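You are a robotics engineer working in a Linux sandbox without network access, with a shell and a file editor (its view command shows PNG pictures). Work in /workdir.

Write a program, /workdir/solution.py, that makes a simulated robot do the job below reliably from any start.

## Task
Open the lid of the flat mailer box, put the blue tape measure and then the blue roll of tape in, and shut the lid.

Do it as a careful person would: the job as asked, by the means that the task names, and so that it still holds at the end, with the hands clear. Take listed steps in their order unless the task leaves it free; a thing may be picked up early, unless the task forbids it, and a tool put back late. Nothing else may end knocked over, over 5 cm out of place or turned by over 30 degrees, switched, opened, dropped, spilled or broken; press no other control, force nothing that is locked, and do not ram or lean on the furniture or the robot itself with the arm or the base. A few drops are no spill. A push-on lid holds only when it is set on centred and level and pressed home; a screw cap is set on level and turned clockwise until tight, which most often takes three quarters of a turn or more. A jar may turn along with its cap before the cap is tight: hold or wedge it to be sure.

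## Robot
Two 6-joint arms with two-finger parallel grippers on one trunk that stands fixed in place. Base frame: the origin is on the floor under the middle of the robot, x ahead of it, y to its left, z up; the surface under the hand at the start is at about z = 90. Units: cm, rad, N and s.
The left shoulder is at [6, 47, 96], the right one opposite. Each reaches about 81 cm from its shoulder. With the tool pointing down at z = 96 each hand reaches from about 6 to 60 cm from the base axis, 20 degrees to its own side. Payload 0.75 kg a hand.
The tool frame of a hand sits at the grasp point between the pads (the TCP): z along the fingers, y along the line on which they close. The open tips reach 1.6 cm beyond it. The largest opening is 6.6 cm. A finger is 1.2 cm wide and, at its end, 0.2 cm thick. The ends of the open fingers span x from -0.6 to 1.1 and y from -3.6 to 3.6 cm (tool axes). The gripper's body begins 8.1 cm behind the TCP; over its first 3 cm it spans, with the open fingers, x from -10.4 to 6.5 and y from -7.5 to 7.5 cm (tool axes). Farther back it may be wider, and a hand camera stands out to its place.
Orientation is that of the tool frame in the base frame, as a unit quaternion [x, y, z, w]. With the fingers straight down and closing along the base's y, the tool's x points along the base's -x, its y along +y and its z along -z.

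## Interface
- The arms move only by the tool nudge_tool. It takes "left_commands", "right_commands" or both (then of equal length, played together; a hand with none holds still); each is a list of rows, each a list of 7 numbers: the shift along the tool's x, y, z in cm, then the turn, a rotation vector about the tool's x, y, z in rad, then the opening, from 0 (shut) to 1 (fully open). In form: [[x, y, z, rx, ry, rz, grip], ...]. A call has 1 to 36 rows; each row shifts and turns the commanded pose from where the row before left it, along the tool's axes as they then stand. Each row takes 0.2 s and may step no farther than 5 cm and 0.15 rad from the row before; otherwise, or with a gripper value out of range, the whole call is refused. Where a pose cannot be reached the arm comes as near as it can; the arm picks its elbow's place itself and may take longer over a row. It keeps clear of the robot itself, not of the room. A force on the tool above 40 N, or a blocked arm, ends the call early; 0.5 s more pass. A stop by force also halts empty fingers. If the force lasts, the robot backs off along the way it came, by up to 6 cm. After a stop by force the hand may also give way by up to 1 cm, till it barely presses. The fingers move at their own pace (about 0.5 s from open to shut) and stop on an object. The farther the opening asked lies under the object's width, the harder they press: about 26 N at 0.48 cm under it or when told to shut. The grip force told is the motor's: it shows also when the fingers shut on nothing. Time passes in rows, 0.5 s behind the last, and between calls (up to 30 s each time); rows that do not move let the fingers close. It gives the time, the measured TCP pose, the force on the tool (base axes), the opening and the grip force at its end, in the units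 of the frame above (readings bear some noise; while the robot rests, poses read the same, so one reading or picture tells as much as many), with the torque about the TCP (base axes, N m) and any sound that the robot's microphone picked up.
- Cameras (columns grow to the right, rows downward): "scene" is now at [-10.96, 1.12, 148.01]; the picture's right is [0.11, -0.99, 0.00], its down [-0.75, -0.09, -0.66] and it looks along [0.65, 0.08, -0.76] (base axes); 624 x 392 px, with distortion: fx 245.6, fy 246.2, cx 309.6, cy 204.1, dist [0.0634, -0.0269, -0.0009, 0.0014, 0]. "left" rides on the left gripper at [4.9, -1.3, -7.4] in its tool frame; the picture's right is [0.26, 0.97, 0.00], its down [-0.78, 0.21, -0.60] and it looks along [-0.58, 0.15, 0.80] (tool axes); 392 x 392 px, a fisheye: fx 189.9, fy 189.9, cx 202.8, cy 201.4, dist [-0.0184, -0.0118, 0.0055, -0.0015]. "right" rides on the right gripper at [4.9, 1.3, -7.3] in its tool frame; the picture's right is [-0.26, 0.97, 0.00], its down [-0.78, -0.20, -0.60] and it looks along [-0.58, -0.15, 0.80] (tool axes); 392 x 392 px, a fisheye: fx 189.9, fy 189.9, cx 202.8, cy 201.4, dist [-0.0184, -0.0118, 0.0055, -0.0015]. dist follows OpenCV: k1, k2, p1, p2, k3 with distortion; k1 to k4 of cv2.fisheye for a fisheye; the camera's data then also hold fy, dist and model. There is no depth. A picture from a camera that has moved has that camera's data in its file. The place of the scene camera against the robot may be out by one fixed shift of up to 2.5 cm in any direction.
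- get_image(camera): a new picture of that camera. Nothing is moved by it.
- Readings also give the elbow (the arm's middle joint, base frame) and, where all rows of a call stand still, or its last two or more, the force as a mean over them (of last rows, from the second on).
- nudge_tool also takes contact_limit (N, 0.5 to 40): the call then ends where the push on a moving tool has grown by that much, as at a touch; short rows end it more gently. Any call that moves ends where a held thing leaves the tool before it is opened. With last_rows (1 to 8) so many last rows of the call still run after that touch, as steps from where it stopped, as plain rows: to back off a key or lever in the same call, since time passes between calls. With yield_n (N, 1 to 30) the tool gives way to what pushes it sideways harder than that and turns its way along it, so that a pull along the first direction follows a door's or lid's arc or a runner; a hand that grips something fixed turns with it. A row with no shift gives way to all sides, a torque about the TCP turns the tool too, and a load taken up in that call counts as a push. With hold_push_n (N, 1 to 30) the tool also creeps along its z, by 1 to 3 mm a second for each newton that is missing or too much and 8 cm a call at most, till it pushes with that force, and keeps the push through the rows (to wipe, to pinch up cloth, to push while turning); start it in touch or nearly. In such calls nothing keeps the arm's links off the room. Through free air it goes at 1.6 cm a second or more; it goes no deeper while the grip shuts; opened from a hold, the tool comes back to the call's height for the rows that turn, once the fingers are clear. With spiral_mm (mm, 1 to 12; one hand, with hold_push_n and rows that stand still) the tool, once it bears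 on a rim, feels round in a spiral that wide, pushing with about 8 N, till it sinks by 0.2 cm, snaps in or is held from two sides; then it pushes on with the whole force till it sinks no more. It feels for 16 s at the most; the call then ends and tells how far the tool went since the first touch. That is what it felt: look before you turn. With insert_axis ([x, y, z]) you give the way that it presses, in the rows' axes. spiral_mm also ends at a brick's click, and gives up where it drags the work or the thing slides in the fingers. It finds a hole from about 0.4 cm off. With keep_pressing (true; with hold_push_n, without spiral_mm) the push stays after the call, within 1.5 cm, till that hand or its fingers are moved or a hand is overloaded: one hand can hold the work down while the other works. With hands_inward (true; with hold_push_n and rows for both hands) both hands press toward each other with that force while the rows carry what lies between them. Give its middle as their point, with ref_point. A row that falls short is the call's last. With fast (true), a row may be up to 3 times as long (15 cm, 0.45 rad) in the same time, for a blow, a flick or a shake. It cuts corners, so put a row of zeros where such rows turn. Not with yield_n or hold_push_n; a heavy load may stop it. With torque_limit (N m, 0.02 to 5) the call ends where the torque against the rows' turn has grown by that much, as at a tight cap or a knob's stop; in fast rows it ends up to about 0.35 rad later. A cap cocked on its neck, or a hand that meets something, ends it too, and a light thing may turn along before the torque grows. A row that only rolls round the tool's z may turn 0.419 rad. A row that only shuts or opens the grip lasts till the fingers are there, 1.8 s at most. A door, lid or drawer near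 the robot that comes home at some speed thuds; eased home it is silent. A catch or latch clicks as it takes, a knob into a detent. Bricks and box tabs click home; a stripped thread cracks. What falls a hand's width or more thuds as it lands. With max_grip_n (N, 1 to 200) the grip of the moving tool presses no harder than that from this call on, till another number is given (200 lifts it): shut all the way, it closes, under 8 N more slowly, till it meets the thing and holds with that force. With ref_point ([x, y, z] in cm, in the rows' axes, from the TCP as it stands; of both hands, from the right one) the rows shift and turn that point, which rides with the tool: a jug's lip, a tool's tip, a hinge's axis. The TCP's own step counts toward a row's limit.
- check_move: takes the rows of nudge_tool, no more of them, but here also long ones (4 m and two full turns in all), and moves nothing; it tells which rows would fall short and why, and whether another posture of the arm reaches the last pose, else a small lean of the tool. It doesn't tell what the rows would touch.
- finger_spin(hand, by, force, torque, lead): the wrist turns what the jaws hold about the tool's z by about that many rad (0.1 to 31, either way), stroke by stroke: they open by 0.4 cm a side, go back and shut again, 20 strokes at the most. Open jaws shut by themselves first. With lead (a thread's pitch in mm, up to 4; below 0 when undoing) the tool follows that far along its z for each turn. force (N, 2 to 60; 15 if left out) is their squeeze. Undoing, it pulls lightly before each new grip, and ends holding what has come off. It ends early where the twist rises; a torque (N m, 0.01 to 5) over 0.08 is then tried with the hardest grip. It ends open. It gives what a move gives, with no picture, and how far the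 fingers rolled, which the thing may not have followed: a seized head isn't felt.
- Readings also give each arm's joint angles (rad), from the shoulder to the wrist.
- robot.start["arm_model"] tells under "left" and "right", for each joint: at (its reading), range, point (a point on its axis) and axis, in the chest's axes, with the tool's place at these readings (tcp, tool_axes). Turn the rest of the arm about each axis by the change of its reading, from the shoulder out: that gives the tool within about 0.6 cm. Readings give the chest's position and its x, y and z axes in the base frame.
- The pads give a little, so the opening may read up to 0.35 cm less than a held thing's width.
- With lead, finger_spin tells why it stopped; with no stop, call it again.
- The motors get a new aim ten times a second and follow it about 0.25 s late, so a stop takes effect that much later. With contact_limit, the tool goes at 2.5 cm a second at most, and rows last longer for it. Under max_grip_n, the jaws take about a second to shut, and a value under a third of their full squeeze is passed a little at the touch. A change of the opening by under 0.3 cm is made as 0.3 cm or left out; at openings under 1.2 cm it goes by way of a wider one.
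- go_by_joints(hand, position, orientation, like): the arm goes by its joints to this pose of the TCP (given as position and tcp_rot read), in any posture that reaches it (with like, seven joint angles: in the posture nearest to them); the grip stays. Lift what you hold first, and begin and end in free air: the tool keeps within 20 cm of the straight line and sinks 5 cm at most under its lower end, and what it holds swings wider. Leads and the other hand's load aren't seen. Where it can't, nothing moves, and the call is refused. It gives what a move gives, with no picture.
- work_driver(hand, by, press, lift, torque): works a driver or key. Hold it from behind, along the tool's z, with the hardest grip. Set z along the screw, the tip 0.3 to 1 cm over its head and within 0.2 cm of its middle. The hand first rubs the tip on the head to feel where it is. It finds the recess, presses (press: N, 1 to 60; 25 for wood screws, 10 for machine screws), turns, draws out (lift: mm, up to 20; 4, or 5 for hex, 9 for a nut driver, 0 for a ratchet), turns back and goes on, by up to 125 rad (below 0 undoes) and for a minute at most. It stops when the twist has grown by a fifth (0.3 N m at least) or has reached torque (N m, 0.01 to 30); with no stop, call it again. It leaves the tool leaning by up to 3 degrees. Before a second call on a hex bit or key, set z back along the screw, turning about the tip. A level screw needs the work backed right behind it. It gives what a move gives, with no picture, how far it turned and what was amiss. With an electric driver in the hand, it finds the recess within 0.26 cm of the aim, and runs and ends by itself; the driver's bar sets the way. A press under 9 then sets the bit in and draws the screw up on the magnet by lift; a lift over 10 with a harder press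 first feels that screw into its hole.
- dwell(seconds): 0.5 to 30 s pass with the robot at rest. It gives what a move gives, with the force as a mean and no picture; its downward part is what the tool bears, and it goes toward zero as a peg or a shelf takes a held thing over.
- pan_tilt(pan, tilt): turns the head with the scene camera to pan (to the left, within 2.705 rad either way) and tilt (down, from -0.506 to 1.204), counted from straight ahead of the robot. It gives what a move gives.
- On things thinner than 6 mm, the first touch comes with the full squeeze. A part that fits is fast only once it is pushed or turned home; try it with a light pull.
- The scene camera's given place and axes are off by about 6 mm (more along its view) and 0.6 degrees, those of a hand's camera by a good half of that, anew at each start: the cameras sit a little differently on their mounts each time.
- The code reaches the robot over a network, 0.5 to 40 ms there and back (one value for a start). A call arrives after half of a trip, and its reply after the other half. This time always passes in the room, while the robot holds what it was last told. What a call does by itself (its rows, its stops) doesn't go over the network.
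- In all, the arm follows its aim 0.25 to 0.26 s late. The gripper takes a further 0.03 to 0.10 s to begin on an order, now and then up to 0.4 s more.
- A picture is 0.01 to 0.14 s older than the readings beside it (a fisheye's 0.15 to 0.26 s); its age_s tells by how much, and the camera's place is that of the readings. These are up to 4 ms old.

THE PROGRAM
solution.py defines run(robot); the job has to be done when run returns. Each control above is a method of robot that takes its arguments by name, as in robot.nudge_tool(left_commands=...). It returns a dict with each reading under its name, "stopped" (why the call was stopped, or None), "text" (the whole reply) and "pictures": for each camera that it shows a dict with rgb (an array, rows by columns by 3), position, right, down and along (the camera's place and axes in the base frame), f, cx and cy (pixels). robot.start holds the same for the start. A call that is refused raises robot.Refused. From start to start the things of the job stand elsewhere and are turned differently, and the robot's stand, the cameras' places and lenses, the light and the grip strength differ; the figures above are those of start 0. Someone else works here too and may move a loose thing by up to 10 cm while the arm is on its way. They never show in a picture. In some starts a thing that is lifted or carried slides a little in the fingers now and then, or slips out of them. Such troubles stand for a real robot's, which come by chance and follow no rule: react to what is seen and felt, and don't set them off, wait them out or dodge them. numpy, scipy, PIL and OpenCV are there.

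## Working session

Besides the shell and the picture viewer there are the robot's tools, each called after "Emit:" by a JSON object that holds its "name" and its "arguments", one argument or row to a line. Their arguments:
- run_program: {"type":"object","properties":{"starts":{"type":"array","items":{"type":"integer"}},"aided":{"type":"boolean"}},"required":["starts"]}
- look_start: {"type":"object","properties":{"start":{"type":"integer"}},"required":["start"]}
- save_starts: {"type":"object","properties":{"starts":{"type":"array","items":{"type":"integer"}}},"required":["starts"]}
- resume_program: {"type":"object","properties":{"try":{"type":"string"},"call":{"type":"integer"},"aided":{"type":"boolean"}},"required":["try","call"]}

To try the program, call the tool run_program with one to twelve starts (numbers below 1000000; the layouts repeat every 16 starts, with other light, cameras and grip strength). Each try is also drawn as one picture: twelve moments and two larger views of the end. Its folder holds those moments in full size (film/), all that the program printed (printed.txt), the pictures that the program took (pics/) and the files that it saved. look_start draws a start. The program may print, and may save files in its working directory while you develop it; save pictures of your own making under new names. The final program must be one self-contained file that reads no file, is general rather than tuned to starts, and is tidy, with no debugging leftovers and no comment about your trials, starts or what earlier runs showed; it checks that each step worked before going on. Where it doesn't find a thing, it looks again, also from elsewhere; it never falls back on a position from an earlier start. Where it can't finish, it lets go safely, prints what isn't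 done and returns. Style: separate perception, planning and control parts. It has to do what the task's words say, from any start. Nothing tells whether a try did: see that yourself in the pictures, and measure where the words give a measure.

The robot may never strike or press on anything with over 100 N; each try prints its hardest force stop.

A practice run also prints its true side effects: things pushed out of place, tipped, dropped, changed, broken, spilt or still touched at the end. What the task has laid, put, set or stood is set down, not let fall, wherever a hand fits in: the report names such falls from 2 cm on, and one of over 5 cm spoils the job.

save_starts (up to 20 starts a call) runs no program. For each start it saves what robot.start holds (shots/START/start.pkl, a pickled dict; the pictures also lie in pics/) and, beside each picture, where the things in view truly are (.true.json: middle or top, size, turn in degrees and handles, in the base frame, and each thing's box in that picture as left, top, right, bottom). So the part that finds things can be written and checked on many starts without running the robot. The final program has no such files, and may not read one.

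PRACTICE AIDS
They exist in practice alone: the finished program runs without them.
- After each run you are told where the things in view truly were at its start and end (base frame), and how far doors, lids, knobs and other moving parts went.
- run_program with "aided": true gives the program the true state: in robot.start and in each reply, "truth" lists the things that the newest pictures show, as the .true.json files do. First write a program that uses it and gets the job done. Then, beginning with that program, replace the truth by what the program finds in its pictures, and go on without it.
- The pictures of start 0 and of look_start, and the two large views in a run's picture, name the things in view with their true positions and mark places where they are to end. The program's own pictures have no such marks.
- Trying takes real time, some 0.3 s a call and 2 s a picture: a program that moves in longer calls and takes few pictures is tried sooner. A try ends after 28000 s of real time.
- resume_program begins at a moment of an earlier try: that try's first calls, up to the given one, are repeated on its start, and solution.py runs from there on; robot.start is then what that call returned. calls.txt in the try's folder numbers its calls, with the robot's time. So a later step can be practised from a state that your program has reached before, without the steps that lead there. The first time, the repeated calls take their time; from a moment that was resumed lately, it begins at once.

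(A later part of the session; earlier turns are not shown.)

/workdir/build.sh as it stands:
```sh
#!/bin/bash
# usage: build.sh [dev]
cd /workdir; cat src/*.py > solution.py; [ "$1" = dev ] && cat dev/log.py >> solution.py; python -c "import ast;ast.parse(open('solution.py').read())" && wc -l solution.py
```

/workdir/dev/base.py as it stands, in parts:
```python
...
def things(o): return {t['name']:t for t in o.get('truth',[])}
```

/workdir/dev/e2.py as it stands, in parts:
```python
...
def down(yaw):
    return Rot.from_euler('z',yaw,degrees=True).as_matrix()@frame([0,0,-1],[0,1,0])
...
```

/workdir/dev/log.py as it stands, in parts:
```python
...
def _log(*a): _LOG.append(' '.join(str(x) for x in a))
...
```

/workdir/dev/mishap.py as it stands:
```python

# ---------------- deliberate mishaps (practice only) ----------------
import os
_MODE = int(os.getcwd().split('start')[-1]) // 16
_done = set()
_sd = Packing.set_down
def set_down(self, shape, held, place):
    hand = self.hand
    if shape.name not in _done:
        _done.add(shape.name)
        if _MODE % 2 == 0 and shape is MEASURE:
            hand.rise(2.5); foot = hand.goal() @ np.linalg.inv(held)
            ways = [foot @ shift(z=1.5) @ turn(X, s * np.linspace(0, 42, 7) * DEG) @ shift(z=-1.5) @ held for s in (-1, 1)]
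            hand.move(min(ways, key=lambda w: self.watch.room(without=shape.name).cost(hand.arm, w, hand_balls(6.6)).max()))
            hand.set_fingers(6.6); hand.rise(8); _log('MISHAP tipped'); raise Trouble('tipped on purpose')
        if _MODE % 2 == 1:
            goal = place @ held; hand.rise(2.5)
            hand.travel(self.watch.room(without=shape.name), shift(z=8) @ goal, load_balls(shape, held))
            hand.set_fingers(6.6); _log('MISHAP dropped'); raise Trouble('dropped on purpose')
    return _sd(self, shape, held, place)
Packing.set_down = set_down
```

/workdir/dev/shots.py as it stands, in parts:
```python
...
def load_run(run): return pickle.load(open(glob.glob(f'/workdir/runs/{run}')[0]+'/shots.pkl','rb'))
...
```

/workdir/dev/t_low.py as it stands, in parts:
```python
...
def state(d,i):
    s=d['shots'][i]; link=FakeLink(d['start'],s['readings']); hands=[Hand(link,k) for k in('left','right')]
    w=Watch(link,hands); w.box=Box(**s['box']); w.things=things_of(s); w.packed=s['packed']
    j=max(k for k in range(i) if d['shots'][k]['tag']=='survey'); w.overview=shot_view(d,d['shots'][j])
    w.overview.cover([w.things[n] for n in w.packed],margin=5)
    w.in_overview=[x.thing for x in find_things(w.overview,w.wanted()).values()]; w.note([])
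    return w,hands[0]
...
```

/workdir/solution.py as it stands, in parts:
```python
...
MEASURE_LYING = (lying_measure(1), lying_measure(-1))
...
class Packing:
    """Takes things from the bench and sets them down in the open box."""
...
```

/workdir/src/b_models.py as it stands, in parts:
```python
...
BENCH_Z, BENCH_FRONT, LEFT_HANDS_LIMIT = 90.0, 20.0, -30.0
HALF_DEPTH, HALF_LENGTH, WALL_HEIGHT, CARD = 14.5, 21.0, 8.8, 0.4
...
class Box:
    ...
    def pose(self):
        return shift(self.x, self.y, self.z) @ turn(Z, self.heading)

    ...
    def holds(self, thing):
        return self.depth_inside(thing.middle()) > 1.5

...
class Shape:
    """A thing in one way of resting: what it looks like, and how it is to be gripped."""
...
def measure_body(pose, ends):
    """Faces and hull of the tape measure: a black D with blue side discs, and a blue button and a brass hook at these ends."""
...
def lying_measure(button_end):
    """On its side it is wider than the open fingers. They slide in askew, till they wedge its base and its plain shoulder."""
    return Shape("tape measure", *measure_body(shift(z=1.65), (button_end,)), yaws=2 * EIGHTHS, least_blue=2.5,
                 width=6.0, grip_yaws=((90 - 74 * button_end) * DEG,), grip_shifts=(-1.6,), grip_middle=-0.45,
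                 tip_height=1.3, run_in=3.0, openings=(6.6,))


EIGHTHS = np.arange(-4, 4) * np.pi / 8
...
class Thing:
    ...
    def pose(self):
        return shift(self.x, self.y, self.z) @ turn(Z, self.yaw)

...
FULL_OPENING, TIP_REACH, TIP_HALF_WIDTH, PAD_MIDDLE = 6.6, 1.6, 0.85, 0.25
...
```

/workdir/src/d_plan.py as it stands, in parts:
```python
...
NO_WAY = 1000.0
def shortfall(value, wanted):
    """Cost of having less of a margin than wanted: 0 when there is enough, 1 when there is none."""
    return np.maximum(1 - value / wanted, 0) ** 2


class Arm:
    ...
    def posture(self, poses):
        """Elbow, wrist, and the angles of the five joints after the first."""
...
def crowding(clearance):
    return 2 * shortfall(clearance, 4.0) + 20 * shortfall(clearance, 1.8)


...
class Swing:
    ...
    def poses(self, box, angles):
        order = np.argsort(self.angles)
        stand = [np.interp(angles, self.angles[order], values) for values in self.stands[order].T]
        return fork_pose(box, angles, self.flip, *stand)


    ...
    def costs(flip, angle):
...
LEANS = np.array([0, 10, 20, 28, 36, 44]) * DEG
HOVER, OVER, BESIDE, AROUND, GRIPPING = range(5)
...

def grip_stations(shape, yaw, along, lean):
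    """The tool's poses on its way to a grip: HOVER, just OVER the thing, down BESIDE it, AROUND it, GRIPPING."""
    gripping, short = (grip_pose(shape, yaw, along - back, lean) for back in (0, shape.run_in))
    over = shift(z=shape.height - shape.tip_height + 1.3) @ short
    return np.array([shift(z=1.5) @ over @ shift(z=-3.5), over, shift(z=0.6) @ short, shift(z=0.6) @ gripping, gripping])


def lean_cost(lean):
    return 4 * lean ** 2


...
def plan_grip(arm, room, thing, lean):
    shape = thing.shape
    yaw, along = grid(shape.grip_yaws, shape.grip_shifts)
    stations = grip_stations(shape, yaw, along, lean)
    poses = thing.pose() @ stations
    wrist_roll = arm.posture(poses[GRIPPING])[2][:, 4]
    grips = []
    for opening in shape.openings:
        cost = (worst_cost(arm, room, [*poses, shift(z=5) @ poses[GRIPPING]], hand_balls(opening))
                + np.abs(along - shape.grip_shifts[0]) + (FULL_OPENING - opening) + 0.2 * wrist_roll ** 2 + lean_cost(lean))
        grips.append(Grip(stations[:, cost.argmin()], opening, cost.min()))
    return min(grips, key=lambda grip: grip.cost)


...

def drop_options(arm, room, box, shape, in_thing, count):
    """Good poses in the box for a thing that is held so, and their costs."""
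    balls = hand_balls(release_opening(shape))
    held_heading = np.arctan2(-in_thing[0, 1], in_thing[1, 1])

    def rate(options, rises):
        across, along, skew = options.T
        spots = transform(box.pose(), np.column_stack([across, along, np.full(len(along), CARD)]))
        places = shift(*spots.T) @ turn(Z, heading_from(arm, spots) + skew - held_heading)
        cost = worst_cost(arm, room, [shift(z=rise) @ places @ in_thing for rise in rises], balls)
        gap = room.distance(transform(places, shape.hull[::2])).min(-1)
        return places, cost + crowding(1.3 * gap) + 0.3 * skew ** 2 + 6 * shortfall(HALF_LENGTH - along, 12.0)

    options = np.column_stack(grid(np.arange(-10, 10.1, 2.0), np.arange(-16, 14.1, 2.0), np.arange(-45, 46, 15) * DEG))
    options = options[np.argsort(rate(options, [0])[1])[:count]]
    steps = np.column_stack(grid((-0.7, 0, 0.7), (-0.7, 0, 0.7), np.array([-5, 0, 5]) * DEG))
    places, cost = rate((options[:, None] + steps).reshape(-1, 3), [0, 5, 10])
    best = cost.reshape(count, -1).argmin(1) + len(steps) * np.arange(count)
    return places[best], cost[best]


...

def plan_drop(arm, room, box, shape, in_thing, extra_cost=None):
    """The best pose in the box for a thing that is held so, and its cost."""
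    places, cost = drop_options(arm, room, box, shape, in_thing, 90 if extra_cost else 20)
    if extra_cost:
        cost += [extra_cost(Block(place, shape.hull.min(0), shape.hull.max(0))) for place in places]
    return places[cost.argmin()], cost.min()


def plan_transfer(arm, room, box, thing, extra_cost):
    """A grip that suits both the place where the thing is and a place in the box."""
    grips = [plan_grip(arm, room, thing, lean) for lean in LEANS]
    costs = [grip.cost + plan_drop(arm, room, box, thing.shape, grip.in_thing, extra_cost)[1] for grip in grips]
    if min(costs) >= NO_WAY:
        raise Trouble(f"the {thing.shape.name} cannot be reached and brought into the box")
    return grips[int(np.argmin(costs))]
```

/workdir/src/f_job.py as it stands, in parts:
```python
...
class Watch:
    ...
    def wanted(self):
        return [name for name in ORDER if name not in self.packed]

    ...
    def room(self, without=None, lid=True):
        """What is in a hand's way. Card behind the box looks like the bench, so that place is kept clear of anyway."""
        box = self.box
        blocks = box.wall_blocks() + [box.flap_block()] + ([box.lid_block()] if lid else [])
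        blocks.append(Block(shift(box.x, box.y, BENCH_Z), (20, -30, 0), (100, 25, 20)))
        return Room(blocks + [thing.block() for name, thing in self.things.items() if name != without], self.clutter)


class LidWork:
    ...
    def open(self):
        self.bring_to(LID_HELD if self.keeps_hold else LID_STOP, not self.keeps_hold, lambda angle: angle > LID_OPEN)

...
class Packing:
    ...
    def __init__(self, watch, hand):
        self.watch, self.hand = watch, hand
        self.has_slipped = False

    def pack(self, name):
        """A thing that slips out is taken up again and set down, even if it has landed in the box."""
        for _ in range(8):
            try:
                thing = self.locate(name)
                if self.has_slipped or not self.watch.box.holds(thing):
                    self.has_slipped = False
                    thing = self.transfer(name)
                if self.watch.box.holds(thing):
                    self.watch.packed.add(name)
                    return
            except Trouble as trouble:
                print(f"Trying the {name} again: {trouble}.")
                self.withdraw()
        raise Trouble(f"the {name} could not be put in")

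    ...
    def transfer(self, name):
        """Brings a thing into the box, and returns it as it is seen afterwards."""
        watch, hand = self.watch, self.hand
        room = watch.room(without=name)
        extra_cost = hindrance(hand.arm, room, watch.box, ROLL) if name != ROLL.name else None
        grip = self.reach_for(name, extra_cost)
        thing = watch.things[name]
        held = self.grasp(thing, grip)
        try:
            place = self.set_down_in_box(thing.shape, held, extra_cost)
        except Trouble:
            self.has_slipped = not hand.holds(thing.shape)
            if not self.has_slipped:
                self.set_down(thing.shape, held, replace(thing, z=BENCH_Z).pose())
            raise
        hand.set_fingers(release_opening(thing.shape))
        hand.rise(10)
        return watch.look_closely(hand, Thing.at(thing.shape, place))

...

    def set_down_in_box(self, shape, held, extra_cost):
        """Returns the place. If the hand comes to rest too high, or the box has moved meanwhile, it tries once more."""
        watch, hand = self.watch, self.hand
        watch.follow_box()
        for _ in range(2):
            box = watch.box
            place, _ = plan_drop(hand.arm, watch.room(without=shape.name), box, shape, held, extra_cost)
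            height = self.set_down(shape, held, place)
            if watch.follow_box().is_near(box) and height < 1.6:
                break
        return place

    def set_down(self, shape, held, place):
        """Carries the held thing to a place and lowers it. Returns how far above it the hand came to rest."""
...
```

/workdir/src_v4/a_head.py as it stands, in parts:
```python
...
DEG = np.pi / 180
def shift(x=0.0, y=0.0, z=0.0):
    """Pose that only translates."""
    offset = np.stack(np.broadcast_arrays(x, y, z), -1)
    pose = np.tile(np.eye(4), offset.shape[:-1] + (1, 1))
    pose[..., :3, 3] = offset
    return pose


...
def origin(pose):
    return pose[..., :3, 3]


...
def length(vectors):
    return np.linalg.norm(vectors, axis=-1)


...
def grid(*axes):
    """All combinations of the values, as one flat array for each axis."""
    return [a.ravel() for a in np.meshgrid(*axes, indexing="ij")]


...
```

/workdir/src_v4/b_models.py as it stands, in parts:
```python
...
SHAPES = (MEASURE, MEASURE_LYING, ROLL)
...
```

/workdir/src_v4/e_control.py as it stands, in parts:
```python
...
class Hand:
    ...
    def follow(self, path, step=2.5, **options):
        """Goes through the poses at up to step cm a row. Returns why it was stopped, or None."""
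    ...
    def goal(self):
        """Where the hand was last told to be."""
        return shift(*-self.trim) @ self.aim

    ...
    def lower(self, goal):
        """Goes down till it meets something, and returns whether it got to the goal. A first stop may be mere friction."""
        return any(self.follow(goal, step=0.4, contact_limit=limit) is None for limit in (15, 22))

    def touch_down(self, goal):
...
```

View /workdir/dev/m0.png

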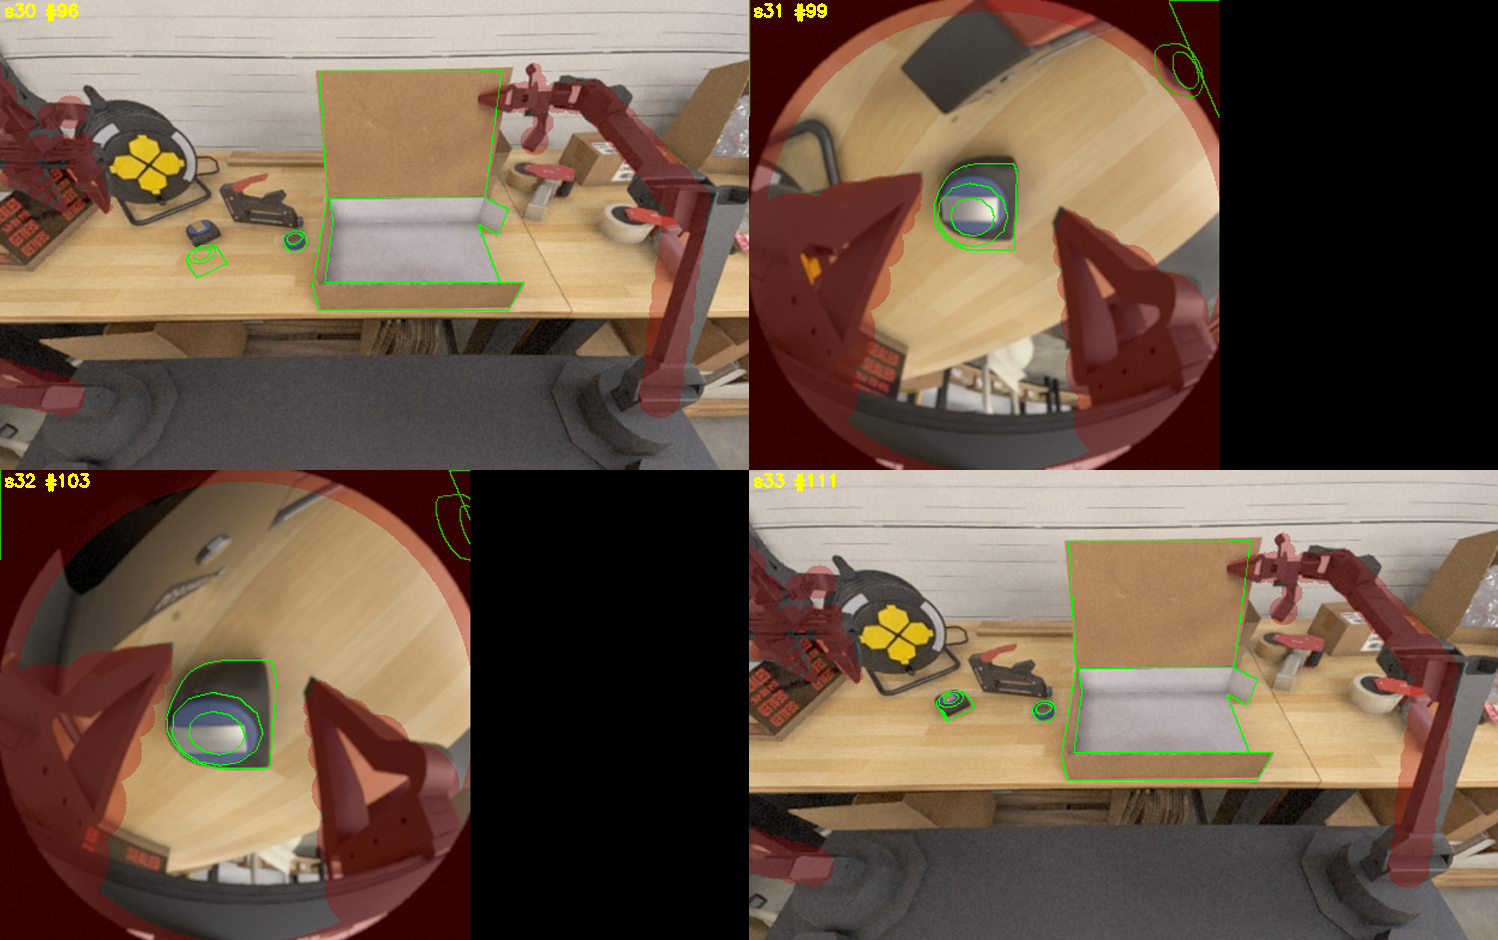

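```bash
cd /workdir && for s in 112 115; do echo "== $s"; cat runs/038_start$s/printed.txt | cut -c1-150; grep -v -E ' box |forked|calibrate|find_box|lower True' runs/038_start$s/log.txt | cut -c1-170; done; python - <<'E'
import glob,re,numpy as np
z=[]
for f in glob.glob('runs/0[23]*_start*/log.txt'):
    for m in re.finditer(r'lower True \[(.*?)\]',open(f).read()): z.append((float(m.group(1).split()[2]),f[5:18]))
z.sort(); print(len(z), z[-10:])
E
```

```text
== 112
Trying the tape measure again: dropped on purpose.
Trying the roll of tape again: dropped on purpose.
Trying the roll of tape again: the left hand was stopped: stopped in row 4 (left hand): the held thing left the tool; the commanded pose is now the me
Done: both things are in the box, and its lid is shut.
#3 s1 survey roll [37.2 22.8 90.   0. ] err [2.5 0.7 0.  0. ] tape [ 41.7  38.7  90.  -21.2] err [2.6 0.9 0.  1.8]
#8 s4 survey roll [35.  22.2 90.   0. ] err [0.3 0.1 0.  0. ] tape [ 39.4  38.1  90.  -21.3] err [0.3 0.3 0.  1.7]
#24 s13 survey roll [35.  22.2 90.   0. ] err [0.3 0.1 0.  0. ] tape [ 39.4  38.1  90.  -21.4] err [0.3 0.3 0.  1.6]
#27 s14 close tape [ 39.1  37.7  90.7 -22. ] err [-0.  -0.1  0.7  1. ] hand [ 37.8  38.6 104.5]
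#31 s15 close tape [ 38.7  37.8  90.9 -21.6] err [-0.4  0.   0.9  1.4] hand [ 38.8  37.8 100.5]
#40 s15 fingers 0 3.16 at [38.4 37.9 95.8] lean 28
#44 s16 fingers 6.6 6.56 at [ 45.9   3.3 103.8] lean 27
MISHAP dropped
#45 s16 fingers 6.6 6.56 at [ 45.9   3.3 103.8] lean 27
#50 s18 survey roll [35.  22.2 90.   0. ] err [0.3 0.1 0.  0. ] tape [ 46.9   3.9  90.  -50. ] err [ 0.7  0.  -0.4 -2. ]
#54 s19 close tape [ 46.2   2.9  90.5 -47.3] err [ 0.  -1.   0.1  0.7] hand [ 45.7   5.3 104.5]
#57 s20 close tape [ 45.9   3.2  90.7 -48. ] err [-0.3 -0.7  0.3 -0. ] hand [ 46.2   3.2 100.2]
  #62 STOP stopped in row 3 (left hand): the force on the tool changed by as much as was asked; the commanded pose now lies on the row's line, as far along as the tool go
#68 s20 fingers 0 3.16 at [45.7  3.5 95.4] lean 27
#76 s21 touch_down [ 0.1 -0.  -0.5] aim [ 0.   0.  -1.2] [ 6.5 -7.2  6.1]
#78 s22 fingers 5.25 5.28 at [45.9  3.2 95.5] lean 29
#81 s23 close tape [ 46.4   2.6  90.5 -46.7] err [ 0.  -0.9  0.1  1.3] hand [ 45.8   3.2 104. ]
#85 s25 survey roll [35.  22.2 90.   0. ] err [0.3 0.1 0.  0. ]
#88 s26 close roll [34.9 21.5 90.4  0. ] err [ 0.2 -0.6  0.4  0. ] hand [ 34.2  25.  100.6]
#92 s27 close roll [34.7 21.7 90.6  0. ] err [ 0.  -0.4  0.6  0. ] hand [34.4 23.6 95.5]
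#102 s27 fingers 0 5.08 at [34.6 21.7 92.9] lean 12
#107 s28 fingers 6.6 6.56 at [ 36.9   5.7 101.8] lean 11
MISHAP dropped
#108 s28 fingers 6.6 6.56 at [ 36.9   5.6 101.8] lean 11
#113 s30 survey roll [37.8  6.3 90.   0. ] err [ 0.6  0.1 -0.4  0. ]
#117 s31 close roll [37.   5.6 91.   0. ] err [-0.2 -0.6  0.6  0. ] hand [ 36.    6.8 100.5]
#121 s32 close roll [36.8  5.7 91.   0. ] err [-0.4 -0.5  0.6  0. ] hand [35.1  6.  95.8]
#132 s32 fingers 0 5.68 at [37.1  5.5 93. ] lean 2
  #135 STOP stopped in row 4 (left hand): the held thing left the tool; the commanded pose is now the measured one 
#136 s33 fingers 6.6 6.56 at [35.9  6.  96.2] lean 0
#141 s35 survey roll [36.6  7.  90.   0. ] err [ 0.6  0.1 -0.4  0. ]
#145 s36 close roll [35.7  6.2 91.   0. ] err [-0.3 -0.7  0.6  0. ] hand [ 34.7   6.8 100. ]
#149 s37 close roll [35.5  6.3 91.1  0. ] err [-0.5 -0.6  0.7  0. ] hand [33.7  6.1 95.9]
#161 s37 fingers 0 4.96 at [36.   6.3 93.1] lean 0
#168 s38 touch_down [ 0.  -0.2 -0.4] aim [ 0.   0.  -0.5] [ 11.8 -15.7  11.4]
#170 s39 fingers 6.6 6.56 at [35.8  6.4 93. ] lean 0
#173 s40 close roll [ 35.8   6.3  91.  -48.7] err [-0.2 -0.8  0.6  0. ] hand [ 35.7   6.5 102.2]
#174 s40 fingers 6.6 6.56 at [ 35.7   6.5 102.2] lean 1
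cpu 116
== 115
Trying the tape measure again: dropped on purpose.
Trying the tape measure again: the tape measure is not where it was.
Trying the roll of tape again: dropped on purpose.
Done: both things are in the box, and its lid is shut.
#3 s1 survey roll [31.4 33.7 90.   0. ] err [-0.6 -1.2  0.   0. ] tape [45.1 36.9 90.  -5.3] err [-0.9 -1.3  0.   4.7]
#10 s4 survey roll [30.6 34.4 90.   0. ] err [-1.4 -0.5  0.   0. ] tape [44.5 37.6 90.  -6. ] err [-1.5 -0.6  0.   4. ]
#26 s13 survey roll [30.6 34.4 90.   0. ] err [-1.4 -0.5  0.   0. ] tape [44.4 37.6 90.  -5.9] err [-1.6 -0.6  0.   4.1]
#29 s14 close tape [ 46.8  37.4  90.6 -12.6] err [ 0.8 -0.8  0.6 -2.6] hand [ 41.8  37.9 104.6]
#32 s15 close tape [ 46.3  37.8  90.7 -11.4] err [ 0.3 -0.4  0.7 -1.4] hand [ 44.   38.  104.6]
#36 s16 close tape [ 46.   37.5  90.8 -12.8] err [-0.  -0.7  0.8 -2.8] hand [ 46.   37.8 100.6]
#44 s16 fingers 0 3.19 at [45.6 37.7 96. ] lean 37
#49 s17 fingers 6.6 6.61 at [ 43.6  -4.1 103.2] lean 35
MISHAP dropped
#50 s17 fingers 6.6 6.61 at [ 43.6  -4.2 103.2] lean 35
#55 s19 survey roll [30.6 34.4 90.   0. ] err [-1.4 -0.5  0.   0. ] tapeL [ 46.8   0.8  90.  -33.5] err [-0.7 -0.3 -0.4  0.5]
#59 s20 close tapeL [  47.6   -0.5   91.  -116. ] err [  0.1  -1.6   0.6 -82. ] hand [ 40.4   2.3 100.7]
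#64 s21 fingers 6.6 6.61 at [ 48.6   7.5 101.2] lean 43
#69 s23 survey roll [30.6 34.4 90.   0. ] err [-1.4 -0.5  0.   0. ] tapeL [ 46.8   0.8  90.  -34.1] err [-0.7 -0.3 -0.4 -0.1]
#71 s25 survey roll [30.6 34.4 90.   0. ] err [-1.4 -0.5  0.   0. ]
#74 s26 close roll [32.9 34.2 90.4  0. ] err [ 0.9 -0.7  0.4  0. ] hand [27.4 35.3 99.8]
#77 s27 close roll [32.6 34.6 90.2  0. ] err [ 0.6 -0.3  0.2  0. ] hand [ 29.6  36.1 100.2]
#81 s28 close roll [32.3 34.4 90.1  0. ] err [ 0.3 -0.5  0.1  0. ] hand [30.6 35.8 95.4]
#87 s28 fingers 0 4.96 at [32.2 34.6 92.5] lean 20
#91 s29 fingers 6.6 6.61 at [ 34.4  -4.5 100.3] lean 19
MISHAP dropped
#92 s29 fingers 6.6 6.61 at [ 34.4  -4.6 100.3] lean 19
#97 s31 survey roll [33.9 -3.9 90.   0. ] err [-0.8 -0.5 -0.4  0. ]
#101 s32 close roll [34.5 -4.8 90.6  0. ] err [-0.2 -1.4  0.2  0. ] hand [32.  -1.8 99.8]
#104 s33 close roll [34.2 -4.6 90.6  0. ] err [-0.5 -1.2  0.2  0. ] hand [32.9 -3.2 95.3]
#113 s33 fingers 0 5.16 at [34.1 -4.8 92.8] lean 10
#119 s34 touch_down [ 0.1  0.1 -0.4] aim [ 0.  -0.   0.2] [ 10.  -20.8  10.5]
#121 s35 fingers 6.6 6.61 at [32.8 -2.1 92.7] lean 9
#124 s36 close roll [33.1 -2.4 90.6 -1.6] err [ 0.1 -1.4  0.2  0. ] hand [ 32.7  -2.  102.9]
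#125 s36 fingers 6.6 6.61 at [ 32.7  -2.  103. ] lean 10
cpu 119
140 [(1.3, '033_start105/'), (1.3, '033_start96/l'), (1.3, '037_start97/l'), (1.4, '033_start96/l'), (1.4, '037_start97/l'), (1.8, '020_start83/l'), (1.8, '033_start99/l'), (1.8, '033_start99/l'), (2.1, '038_start103/'), (2.3, '038_start103/')]
```

```bash
cd /workdir/dev && python shots.py 038_start115 19 20 21 23 && sed -n '/^class Sighting/,$p' ../src/c_see.py | head -150
```

```text
class Sighting:
    thing: Thing
    score: float
    agreement: float
    in_sight: float
    blue_area: float
    dark_around: float

    def signs(self):
        """How many of two signs there are that the thing is there: its outline stands out, and its blue shows."""
        if self.agreement < 0.3 or self.in_sight < 0.4 or self.dark_around > 0.5:
            return 0
        return int(self.score > 9.5) + int(self.blue_area > self.thing.shape.least_blue * self.in_sight ** 2)

    def likely(self):
        return self.signs() > 0

    def sure(self):
        return self.signs() > 1


def thing_window(view, thing, size=150, edge_width=0.8):
    """Its scale is taken at one height for all things, so that their scores can be compared."""
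    sight = thing.middle() - view.eye
    return Window(view, view.eye + sight * (BENCH_Z + 2.5 - view.eye[2]) / sight[2], 9, size, edge_width)


def fit_from(view, guesses):
    """The best of the fits that begin at these guesses for one place. From close by, its size tells its distance, too."""
    window = thing_window(view, guesses[0])
    steps = [(0.5, 0, 0, 0), (0, 0.5, 0, 0)]
    if len(guesses[0].shape.yaws) > 1:
        steps.append((0, 0, 0, 10 * DEG))
    if view.on_hand:
        steps.append((*0.6 * unit(guesses[0].middle() - view.eye), 0))

    def changed(thing, change):
        x, y, z, yaw = change + (thing.x, thing.y, thing.z, thing.yaw)
        return Thing(thing.shape, x, y, yaw, z)

    def score(thing):
        return window.score(thing) - 3 * (thing.z - BENCH_Z) ** 2

    def refined(thing):
        return changed(thing, climb(lambda change: score(changed(thing, change)), steps, 50 * len(steps)))

    return sighting_of(view, max(map(refined, guesses), key=score))


def fit_near(view, guess, turns):
    """Fits a thing within a few cm of the guess, turned from it by about one of these angles."""
    coarse, fine = thing_window(view, guess, 72, 1.2), thing_window(view, guess)
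    offsets = list(itertools.product(range(-3, 4), repeat=2))
    guesses = [max((replace(guess, x=guess.x + dx, y=guess.y + dy, yaw=yaw) for dx, dy in offsets), key=coarse.score)
               for yaw in guess.yaw + np.asarray(turns)]
    return fit_from(view, sorted(guesses, key=fine.score, reverse=True)[:3])


def fit_thoroughly(view, guess):
    """Finds a thing's place, and there tries each of its yaws, and both sides that it may lie on."""
    thing = fit_near(view, guess, guess.shape.yaws).thing
    shapes = MEASURE_LYING if thing.shape in MEASURE_LYING else [thing.shape]
    return fit_from(view, [replace(thing, shape=shape, yaw=thing.yaw + yaw) for shape in shapes for yaw in shape.yaws])


def sighting_of(view, thing):
    window = thing_window(view, thing)
    inside = ndimage.binary_fill_holes(window.draw(thing).reshape(window.clear.shape))
    around = ndimage.binary_dilation(inside, iterations=14) & ~ndimage.binary_dilation(inside, iterations=5)
    blue, dark = (window.evidence[[BLUE, DARK]] + window.clear) / 2
    return Sighting(thing, window.score(thing), *window.agreement(thing), window.pixel_area * blue[inside].sum(),
                    0 if view.on_hand else dark[around].sum() / (window.clear[around].sum() + 1))


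def guesses_for(view, shape):
    """The thing at those places on the bench where a dark spot with some blue shows."""
    cells = bench_cells(0.7 * shape.height)[:, :, 0]
    seen = view.sample(view.clear, cells)
    blue, dark = (view.sample((view.evidence[look] + 1) / 2 * view.clear, cells) for look in (BLUE, DARK))
    core, surround = (ndimage.gaussian_filter(dark, width) / (ndimage.gaussian_filter(seen, width) + 0.01) for width in (2, 5))
    interest = ((core - 0.7 * surround) * np.sqrt(ndimage.gaussian_filter(blue, 2))
                * (surround < 0.7) * (cells[..., 0] > BENCH_FRONT) * (cells[..., 1] > LEFT_HANDS_LIMIT))
    return [Thing(shape, x, y) for x, y, _ in cells.reshape(-1, 3)[peaks(interest, 5, 0.005, 3)]]


def find_things(view, names):
    """Sightings of the named things, by name, as far as they show. What is found is hidden in the view."""
    found = {}
    while len(found) < len(names):
        shapes = [shape for shape in (MEASURE, MEASURE_LYING[0], ROLL) if shape.name in names and shape.name not in found]
        best = best_sure([fit_near(view, guess, shape.yaws) for shape in shapes for guess in guesses_for(view, shape)])
        if best is None:
            break
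        best = best_sure([best, fit_thoroughly(view, best.thing)])
        found[best.thing.shape.name] = best
        view.cover([best.thing])
    return found


def best_sure(sightings):
    return max(filter(Sighting.sure, sightings), key=lambda sighting: sighting.score, default=None)


# ---- everything else on the bench ----

CLUTTER_LEVELS, CLUTTER_MARGIN = np.arange(0.0, 22), 1.3


def clutter_heights(view, box, things):
    """How high, over each bench cell, something may stand: as far up as no bare wood shows behind it."""
    cells = bench_cells(CLUTTER_LEVELS)
    known = view.outline([box, *things], 4) | (view.clear == 0)
    covered = ndimage.binary_opening((view.evidence[WOOD] < 0) & ~known, np.ones((2, 2)))
    on_other, on_known = view.sample(covered, cells) > 0.3, view.sample(known, cells) > 0.3
    behind_thing = view.sample(view.outline(things, 4), cells[:, :, 0]) > 0.3
    feet = ndimage.binary_dilation(on_other[:, :, 0], np.ones((1, 3)), iterations=6, mask=behind_thing)
    feet &= cells[:, :, 0, 0] > box.x - HALF_DEPTH / 2
    open_run = ndimage.minimum_filter1d(~(on_other | on_known), 6, axis=2, origin=-3, mode="nearest")
    solid = on_other & (np.cumsum(open_run, axis=2) == 0)
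    return feet * np.max(solid * (CLUTTER_LEVELS + 1), axis=2)


class Clutter:
    """Distances from columns that stand on the bench cells."""

    def __init__(self, heights):
        self.corner = bench_cells(0.0)[0, 0, 0]
        free = np.arange(45) >= heights[..., None]
        free[-1, :, 0] = False
        self.field = ndimage.distance_transform_edt(free) - CLUTTER_MARGIN

    def distance(self, points):
        return ndimage.map_coordinates(self.field, np.moveaxis(points - self.corner, -1, 0), order=1, mode="nearest")
```

View /workdir/dev/m0.png

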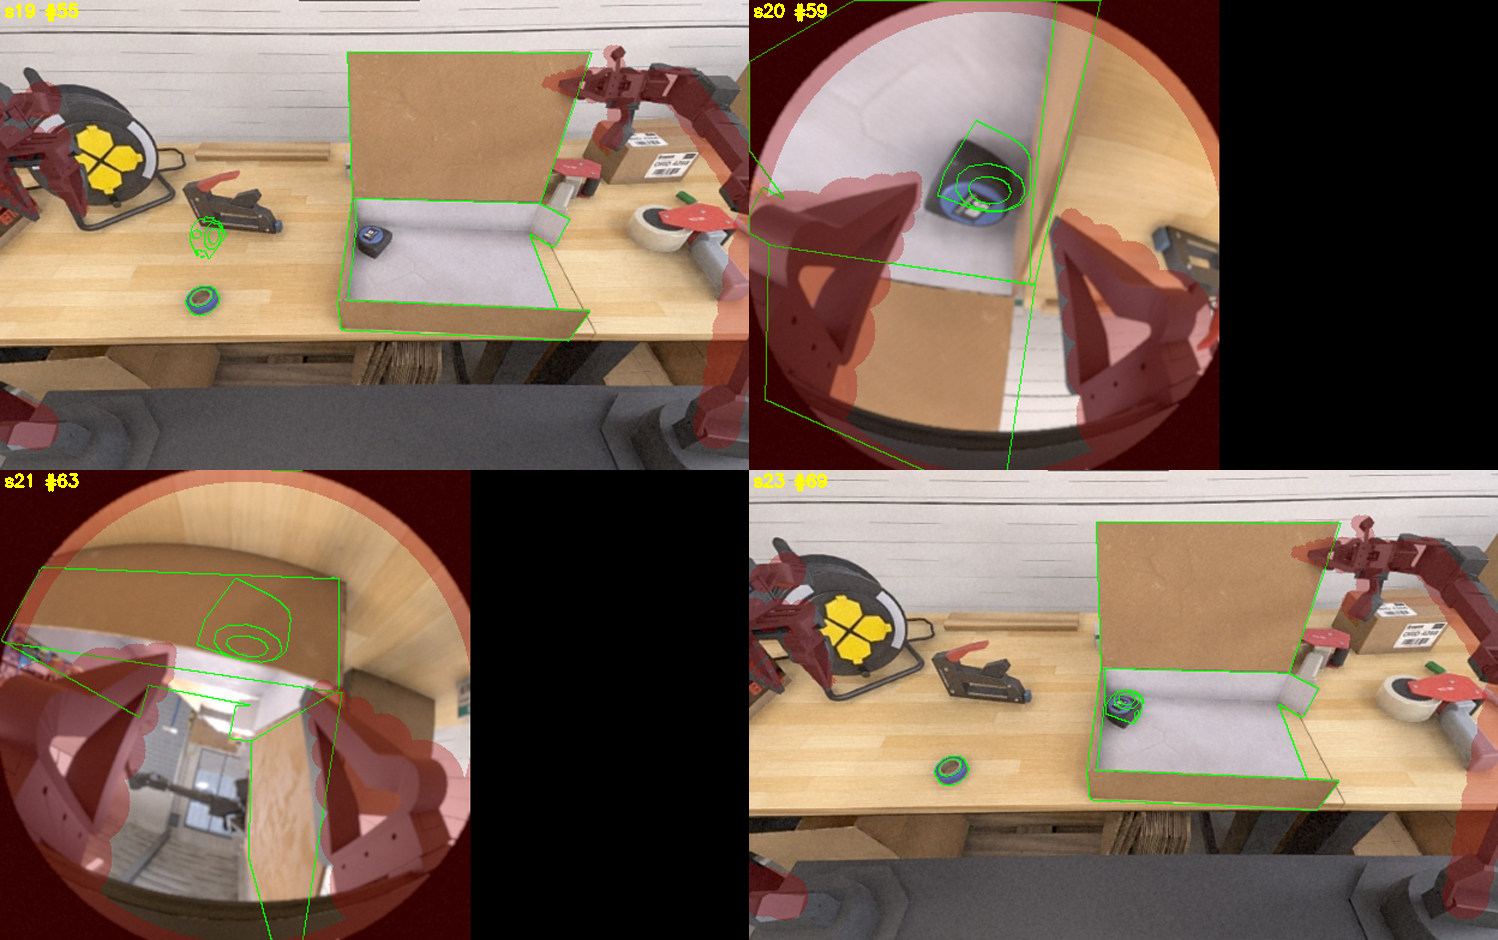

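```bash
cd /workdir && python - <<'E'
import glob,re,numpy as np
z=[]
for f in sorted(glob.glob('runs/0[23]*_start*/log.txt')):
    L=open(f).read().split('\n')
    for a,b in zip(L,L[1:]):
        if 'STOP' in a and 'lower' in b: z.append(f[5:-8]+' '+b.split('lower')[1])
print('\n'.join(z))
E
grep -n "grip_yaws\|grip_shifts\|run_in" src/*.py dev/*.py | grep -v plain_ | cut -c1-150
```

```text
033_start101  False [0.1 0.1 1.5] [ 16.4 -15.5   4.4]
038_start103  False [ 0.6 -0.1  2.2] [-7.8  2.4 -3.1]
038_start103  False [ 0.4 -0.1  2.2] [-8.1  1.9 -1.8]
038_start103  True [ 0.4 -0.   2.1] [ 7.4  0.  20.8]
038_start103  False [ 0.5 -0.2  2.2] [-7.1  0.7 -4.1]
038_start103  True [ 0.5 -0.1  2.3] [-1.  -0.3 18.5]
038_start112  True [-0.1 -0.2 -0.4] [ 12.8 -15.8   2.9]
src/b_models.py:83:    grip_yaws: tuple
src/b_models.py:84:    grip_shifts: tuple    # of the fingers from its middle
src/b_models.py:87:    run_in: float         # the fingers come down this far short of their place, and slide in from there
src/b_models.py:136:                 width=6.0, grip_yaws=((90 - 74 * button_end) * DEG,), grip_shifts=(-1.6,), grip_middle=-0.45,
src/b_models.py:137:                 tip_height=1.3, run_in=3.0, openings=(6.6,))
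src/b_models.py:142:             width=5.5, grip_yaws=np.arange(24) * 15 * DEG, grip_shifts=(0.0,), grip_middle=0,
src/b_models.py:143:             tip_height=0.45, run_in=2.2, openings=(6.6,))
src/b_models.py:145:                width=3.25, grip_yaws=(0, np.pi), grip_shifts=(0, -1, 1), grip_middle=0,
src/b_models.py:146:                tip_height=3.1, run_in=0, openings=(6.6, 5.4))
src/d_plan.py:324:    gripping, short = (grip_pose(shape, yaw, along - back, lean) for back in (0, shape.run_in))
src/d_plan.py:365:    yaw, along = grid(shape.grip_yaws, shape.grip_shifts)
src/d_plan.py:372:                + np.abs(along - shape.grip_shifts[0]) + (FULL_OPENING - opening) + 0.2 * wrist_roll ** 2 + lean_cost(lean))
src/f_job.py:253:        if thing.shape.run_in:
dev/last_mishap_build.py:195:    grip_yaws: tuple
dev/last_mishap_build.py:196:    grip_shifts: tuple    # of the fingers from its middle
dev/last_mishap_build.py:199:    run_in: float         # the fingers come down this far short of their place, and slide in from there
dev/last_mishap_build.py:246:             width=5.5, grip_yaws=np.arange(24) * 15 * DEG, grip_shifts=(0.0,), grip_middle=0,
dev/last_mishap_build.py:247:             tip_height=0.45, run_in=2.2, openings=(6.6,))
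dev/last_mishap_build.py:249:                width=3.25, grip_yaws=(0, np.pi), grip_shifts=(0, -1, 1), grip_middle=0,
dev/last_mishap_build.py:250:                tip_height=3.1, run_in=0, openings=(6.6, 5.4))
dev/last_mishap_build.py:253:                      width=6.0, grip_yaws=(16 * DEG, 164 * DEG), grip_shifts=(-1.6,), grip_middle=-0.45,
dev/last_mishap_build.py:254:                      tip_height=1.3, run_in=3.0, openings=(6.6,))
dev/last_mishap_build.py:999:    gripping, short = (grip_pose(shape, yaw, along - back, lean) for back in (0, shape.run_in))
dev/last_mishap_build.py:1040:    yaw, along = grid(shape.grip_yaws, shape.grip_shifts)
dev/last_mishap_build.py:1047:                + np.abs(along - shape.grip_shifts[0]) + (FULL_OPENING - opening) + 0.2 * wrist_roll ** 2 + lean_cost(le
dev/last_mishap_build.py:1501:        if thing.shape.run_in:
dev/x4.py:13:        _setshape(grip_yaws=((skew if side < 0 else 180 - skew) * DEG,), grip_shifts=(depth,), grip_middle=mid, tip_height=tip)
```

```bash
cd /workdir && cp -r src src_v5 && python - <<'E'
def sub(f, pairs):
    s=open(f).read()
    for a,b in pairs:
        assert s.count(a)==1,(f,a,s.count(a))
        s=s.replace(a,b)
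    open(f,'w').write(s)
sub('src/b_models.py',[
("""    grip_yaws: tuple
    grip_shifts: tuple    # of the fingers from its middle
""","""    grips: tuple          # yaws, shifts of the fingers from its middle, and how far short of there they come down
"""),
("""    run_in: float         # the fingers come down this far short of their place, and slide in from there
""",""),
("""    return Shape("tape measure", *measure_body(shift(z=1.65), (button_end,)), yaws=2 * EIGHTHS, least_blue=2.5,
                 width=6.0, grip_yaws=((90 - 74 * button_end) * DEG,), grip_shifts=(-1.6,), grip_middle=-0.45,
                 tip_height=1.3, run_in=3.0, openings=(6.6,))
""","""    yaw, facing = (90 - 74 * button_end) * DEG, np.array([1, -1])
    return Shape("tape measure", *measure_body(shift(z=1.65), (button_end,)), yaws=2 * EIGHTHS, least_blue=2.5,
                 width=6.0, grips=(yaw + np.arccos(facing), -1.6 * facing, 3.0 * facing), grip_middle=-0.45,
                 tip_height=1.3, openings=(6.6,))
"""),
("""             width=5.5, grip_yaws=np.arange(24) * 15 * DEG, grip_shifts=(0.0,), grip_middle=0,
             tip_height=0.45, run_in=2.2, openings=(6.6,))
""","""             width=5.5, grips=grid(np.arange(24) * 15 * DEG, 0.0, 2.2), grip_middle=0, tip_height=0.45, openings=(6.6,))
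"""),
("""                width=3.25, grip_yaws=(0, np.pi), grip_shifts=(0, -1, 1), grip_middle=0,
                tip_height=3.1, run_in=0, openings=(6.6, 5.4))
""","""                width=3.25, grips=grid((0, np.pi), (0, -1, 1), 0.0), grip_middle=0, tip_height=3.1, openings=(6.6, 5.4))
""")])
sub('src/d_plan.py',[
("def grip_stations(shape, yaw, along, lean):","def grip_stations(shape, yaw, along, run_in, lean):"),
("for back in (0, shape.run_in))","for back in (0, run_in))"),
("""    shape = thing.shape
    yaw, along = grid(shape.grip_yaws, shape.grip_shifts)
    stations = grip_stations(shape, yaw, along, lean)
""","""    \"\"\"The best grip with this lean. Fingers that slide in backwards must not lean far, or they meet the thing too soon.\"\"\"
    shape = thing.shape
    _, along, run_in = shape.grips
    stations = grip_stations(shape, *shape.grips, lean)
"""),
("""    wrist_roll = arm.posture(poses[GRIPPING])[2][:, 4]
""","""    wrist_roll = arm.posture(poses[GRIPPING])[2][:, 4]
    grip_cost = np.abs(along) + 0.2 * wrist_roll ** 2 + lean_cost(lean) + NO_WAY * (run_in < 0) * (lean > 15 * DEG)
"""),
("""                + np.abs(along - shape.grip_shifts[0]) + (FULL_OPENING - opening) + 0.2 * wrist_roll ** 2 + lean_cost(lean))
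""","""                + grip_cost + FULL_OPENING - opening)
"""),
("""def drop_options(arm, room, box, shape, in_thing, count):
    \"\"\"Good poses in the box for a thing that is held so, and their costs.\"\"\"
""","""def drop_options(arm, room, box, shape, in_thing, count, old_place=np.inf):
    \"\"\"Good poses in the box for a thing that is held so, apart from its old place, and their costs.\"\"\"
"""),
("""        return places, cost + crowding(1.3 * gap) + 0.3 * skew ** 2 + 6 * shortfall(HALF_LENGTH - along, 12.0)
""","""        cost += 6 * shortfall(HALF_LENGTH - along, 12.0) + 40 * shortfall(length(spots - old_place), 5.0)
        return places, cost + crowding(1.3 * gap) + 0.3 * skew ** 2
"""),
("""def plan_drop(arm, room, box, shape, in_thing, extra_cost=None):
    \"\"\"The best pose in the box for a thing that is held so, and its cost.\"\"\"
    places, cost = drop_options(arm, room, box, shape, in_thing, 90 if extra_cost else 20)
""","""def plan_drop(arm, room, box, thing, in_thing, extra_cost):
    \"\"\"The best pose in the box for a thing that is held so, and its cost.\"\"\"
    shape = thing.shape
    places, cost = drop_options(arm, room, box, shape, in_thing, 90 if extra_cost else 20, origin(thing.pose()))
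"""),
("plan_drop(arm, room, box, thing.shape, grip.in_thing, extra_cost)","plan_drop(arm, room, box, thing, grip.in_thing, extra_cost)"),
])
sub('src/e_control.py',[
("""        return any(self.follow(goal, step=0.4, contact_limit=limit) is None for limit in (15, 22))
""","""        if not self.follow(goal, step=0.4, contact_limit=15):
            return True
        return not self.follow(goal, step=0.4, contact_limit=22) and self.pose()[2, 3] < goal[2, 3] + 1.5
""")])
sub('src/f_job.py',[
("""        self.has_slipped = False

    def pack""","""        self.retakes = 0

    def pack"""),
("""        \"\"\"A thing that slips out is taken up again and set down, even if it has landed in the box.\"\"\"
""","""        \"\"\"A thing that slips out is taken up again and set down. If it has landed in the box, that is tried twice.\"\"\"
"""),
("""                if self.has_slipped or not self.watch.box.holds(thing):
                    self.has_slipped = False
""","""                if self.retakes or not self.watch.box.holds(thing):
                    self.retakes = max(self.retakes - 1, 0)
"""),
("self.set_down_in_box(thing.shape, held, extra_cost)","self.set_down_in_box(thing, held, extra_cost)"),
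("""            self.has_slipped = not hand.holds(thing.shape)
            if not self.has_slipped:
                self.set_down(thing.shape, held, replace(thing, z=BENCH_Z).pose())
            raise
""","""            self.retakes = 2
            if hand.holds(thing.shape):
                self.set_down(thing.shape, held, replace(thing, z=BENCH_Z).pose())
            raise
        self.retakes = 0
"""),
("        if thing.shape.run_in:\n","        if not np.allclose(stations[BESIDE], stations[AROUND]):\n"),
("    def set_down_in_box(self, shape, held, extra_cost):","    def set_down_in_box(self, thing, held, extra_cost):"),
("""room(without=shape.name), box, shape, held, extra_cost)
            height = self.set_down(shape, held, place)""","""room(without=thing.shape.name), box, thing, held, extra_cost)
            height = self.set_down(thing.shape, held, place)"""),
])
E
./build.sh dev; cat dev/t_low.py | head -30
```

```text
1687 solution.py
from shots import *
def state(d,i):
    s=d['shots'][i]; link=FakeLink(d['start'],s['readings']); hands=[Hand(link,k) for k in('left','right')]
    w=Watch(link,hands); w.box=Box(**s['box']); w.things=things_of(s); w.packed=s['packed']
    j=max(k for k in range(i) if d['shots'][k]['tag']=='survey'); w.overview=shot_view(d,d['shots'][j])
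    w.overview.cover([w.things[n] for n in w.packed],margin=5)
    w.in_overview=[x.thing for x in find_things(w.overview,w.wanted()).values()]; w.note([])
    return w,hands[0]
if __name__=='__main__':
  for run in sys.argv[1:]:
    d=load_run(run)
    for i,s in enumerate(d['shots']):
        if s['tag']=='follow_box' and 2<s['readings']['left_width']<6.5 and s['readings']['left_grasp_force']>8:
            w,h=state(d,i); name=w.wanted()[0]; t=w.things[name]; in_thing=np.linalg.inv(t.pose())@h.pose(); room=w.room(without=name)
            place,_=plan_drop(h.arm,room,w.box,t.shape,in_thing,hindrance(h.arm,room,w.box,ROLL) if name!=ROLL.name else None)
            load=load_balls(t.shape,in_thing)
            start=plan_lift(h.arm,room,h.pose(),np.vstack([hand_balls(t.shape.width),load]))[-1]; goal=shift(z=3)@place@in_thing
            path=plan_travel(h.arm,room,start,goal,hand_balls(h.width()),load)
            print(run,i,name,'z',round(t.z,1),'hand',origin(h.pose()),'goal',origin(goal)); print('   rise over grip',origin(path)[:,2]-h.pose()[2,3]); print('   y',origin(path)[:,1]);print('   x',origin(path)[:,0])
```

```bash
cd /workdir && python - <<'E'
s=open('src/f_job.py').read()
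a="""            self.retakes = 2
            if hand.holds(thing.shape):
"""
b="""            self.retakes = 0 if hand.holds(thing.shape) else 2
            if hand.holds(thing.shape):
"""
assert a in s
s=s.replace(a,b).replace("        for _ in range(8):\n            try:\n                thing = self.locate","        for _ in range(10):\n            try:\n                thing = self.locate")
open('src/f_job.py','w').write(s)
E
cd dev && cat > t_g2.py <<'E'
from t_low import *
for run,i in eval(sys.argv[1]):
    d=load_run(run); w,h=state(d,i); name=w.wanted()[0]; t=w.things[name]; room=w.room(without=name)
    print(run,i,name,SHAPES.index(t.shape),np.round([t.x,t.y,t.yaw/DEG],1))
    for lean in LEANS:
        g=plan_grip(h.arm,room,t,lean); p=t.pose()@g.in_thing
        pl,c=plan_drop(h.arm,room,w.box,t,g.in_thing,None)
        print('  lean %2.0f grip %.1f xaxis'%(lean/DEG,g.cost),np.round(p[:3,0],1),'drop %.1f'%c,np.round(origin(pl),1))
E
python t_g2.py "[('038_start103',31),('038_start103',20),('038_start115',20),('038_start112',19),('038_start112',31)]"
```

```text
038_start103 31 tape measure 3 [ 48.9  44.2 -44.7]
  lean  0 grip 100.0 xaxis [ 0.5 -0.9 -0. ] drop 1.0 [34.3  1.5 90.4]
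  lean 10 grip 60.1 xaxis [-0.5  0.9 -0.2] drop 0.4 [34.3  2.2 90.4]
  lean 20 grip 133.9 xaxis [ 0.5 -0.8 -0.3] drop 0.1 [37.6 -3.8 90.4]
  lean 28 grip 134.4 xaxis [ 0.4 -0.8 -0.5] drop 0.0 [40.3 -5.2 90.4]
  lean 36 grip 1004.8 xaxis [-0.4  0.7 -0.6] drop 0.0 [41.  -3.7 90.4]
  lean 44 grip 1005.7 xaxis [-0.4  0.6 -0.7] drop 0.0 [43.  -6.4 90.4]
038_start103 20 tape measure 3 [ 41.7  38.2 -65.9]
  lean  0 grip 1.9 xaxis [-0.1  1.  -0. ] drop 1.7 [33.2  4.2 90.4]
  lean 10 grip 2.1 xaxis [-0.1  1.  -0.2] drop 0.7 [35.2  2.2 90.4]
  lean 20 grip 3.4 xaxis [ 0.1 -0.9 -0.3] drop 0.1 [37.3 -3.8 90.4]
  lean 28 grip 4.2 xaxis [ 0.1 -0.9 -0.5] drop 0.0 [40.  -5.2 90.4]
  lean 36 grip 10.3 xaxis [ 0.1 -0.8 -0.6] drop 0.0 [44.  -6.5 90.4]
  lean 44 grip 16.0 xaxis [ 0.1 -0.7 -0.7] drop 0.0 [ 42.  -11.2  90.4]
038_start115 20 tape measure 1 [ 46.8   0.8 -33.5]
  lean  0 grip 1015.5 xaxis [-1.   0.3 -0. ] drop 1003.0 [37.2 -3.  90.4]
  lean 10 grip 1005.0 xaxis [-0.9  0.3 -0.2] drop 2.3 [33.8 -4.2 90.4]
  lean 20 grip 68.3 xaxis [-0.9  0.3 -0.3] drop 0.6 [35.7 -5.  90.4]
  lean 28 grip 64.2 xaxis [-0.8  0.3 -0.5] drop 0.2 [37.6 -7.1 90.4]
  lean 36 grip 71.9 xaxis [-0.8  0.2 -0.6] drop 0.0 [ 38.2 -10.4  90.4]
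  lean 44 grip 78.2 xaxis [-0.7  0.2 -0.7] drop 0.0 [ 40.1 -12.5  90.4]
038_start112 19 tape measure 0 [ 46.9   3.9 -50. ]
  lean  0 grip 1023.9 xaxis [-0.6  0.8 -0. ] drop 0.1 [36.3  6.9 90.4]
  lean 10 grip 1007.8 xaxis [-0.6  0.8 -0.2] drop 0.0 [37.5  4.1 90.4]
  lean 20 grip 0.9 xaxis [-0.6  0.7 -0.3] drop 0.0 [41.5  3.3 90.4]
  lean 28 grip 1.2 xaxis [-0.6  0.7 -0.5] drop 0.0 [42.6  0.5 90.4]
  lean 36 grip 2.1 xaxis [-0.5  0.6 -0.6] drop 0.0 [41.3 -0.7 90.4]
  lean 44 grip 7.4 xaxis [-0.5  0.6 -0.7] drop 0.0 [43.  -6.8 90.4]
038_start112 31 roll of tape 2 [37.8  6.3  0. ]
  lean  0 grip 0.4 xaxis [-1.   0.3 -0. ] drop 0.7 [34.1  3.5 90.4]
  lean 10 grip 2.1 xaxis [-0.9 -0.5 -0.2] drop 0.4 [36.   1.4 90.4]
  lean 20 grip 3.2 xaxis [-0.7 -0.7 -0.3] drop 0.3 [37.2 -2.6 90.4]
  lean 28 grip 9.9 xaxis [-0.6 -0.6 -0.5] drop 0.1 [39.1 -4.7 90.4]
  lean 36 grip 33.1 xaxis [-0.6 -0.6 -0.6] drop 0.1 [40.3 -6.2 90.4]
  lean 44 grip 63.3 xaxis [-0.6 -0.4 -0.7] drop 0.1 [41.5 -9.6 90.4]
```

```bash
cd /workdir && ./build.sh dev && cat dev/mishap.py >> solution.py && cat >> solution.py <<'E'
_pg = plan_grip
def plan_grip(arm, room, thing, lean):
    if thing.shape in MEASURE_LYING:
        g = _pg(arm, room, replace(thing, shape=replace(thing.shape, grips=[a[1:] for a in thing.shape.grips])), lean)
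        h = _pg(arm, room, thing, lean); h.cost += 15
        return min(g, h, key=lambda k: k.cost)
    return _pg(arm, room, thing, lean)
_gr = Packing.grasp
def grasp(self, thing, grip):
    _log('run-in', (np.linalg.inv(grip.stations[BESIDE]) @ grip.stations[AROUND])[0, 3].round(1)); return _gr(self, thing, grip)
Packing.grasp = grasp
E
```

```text
1687 solution.py
```

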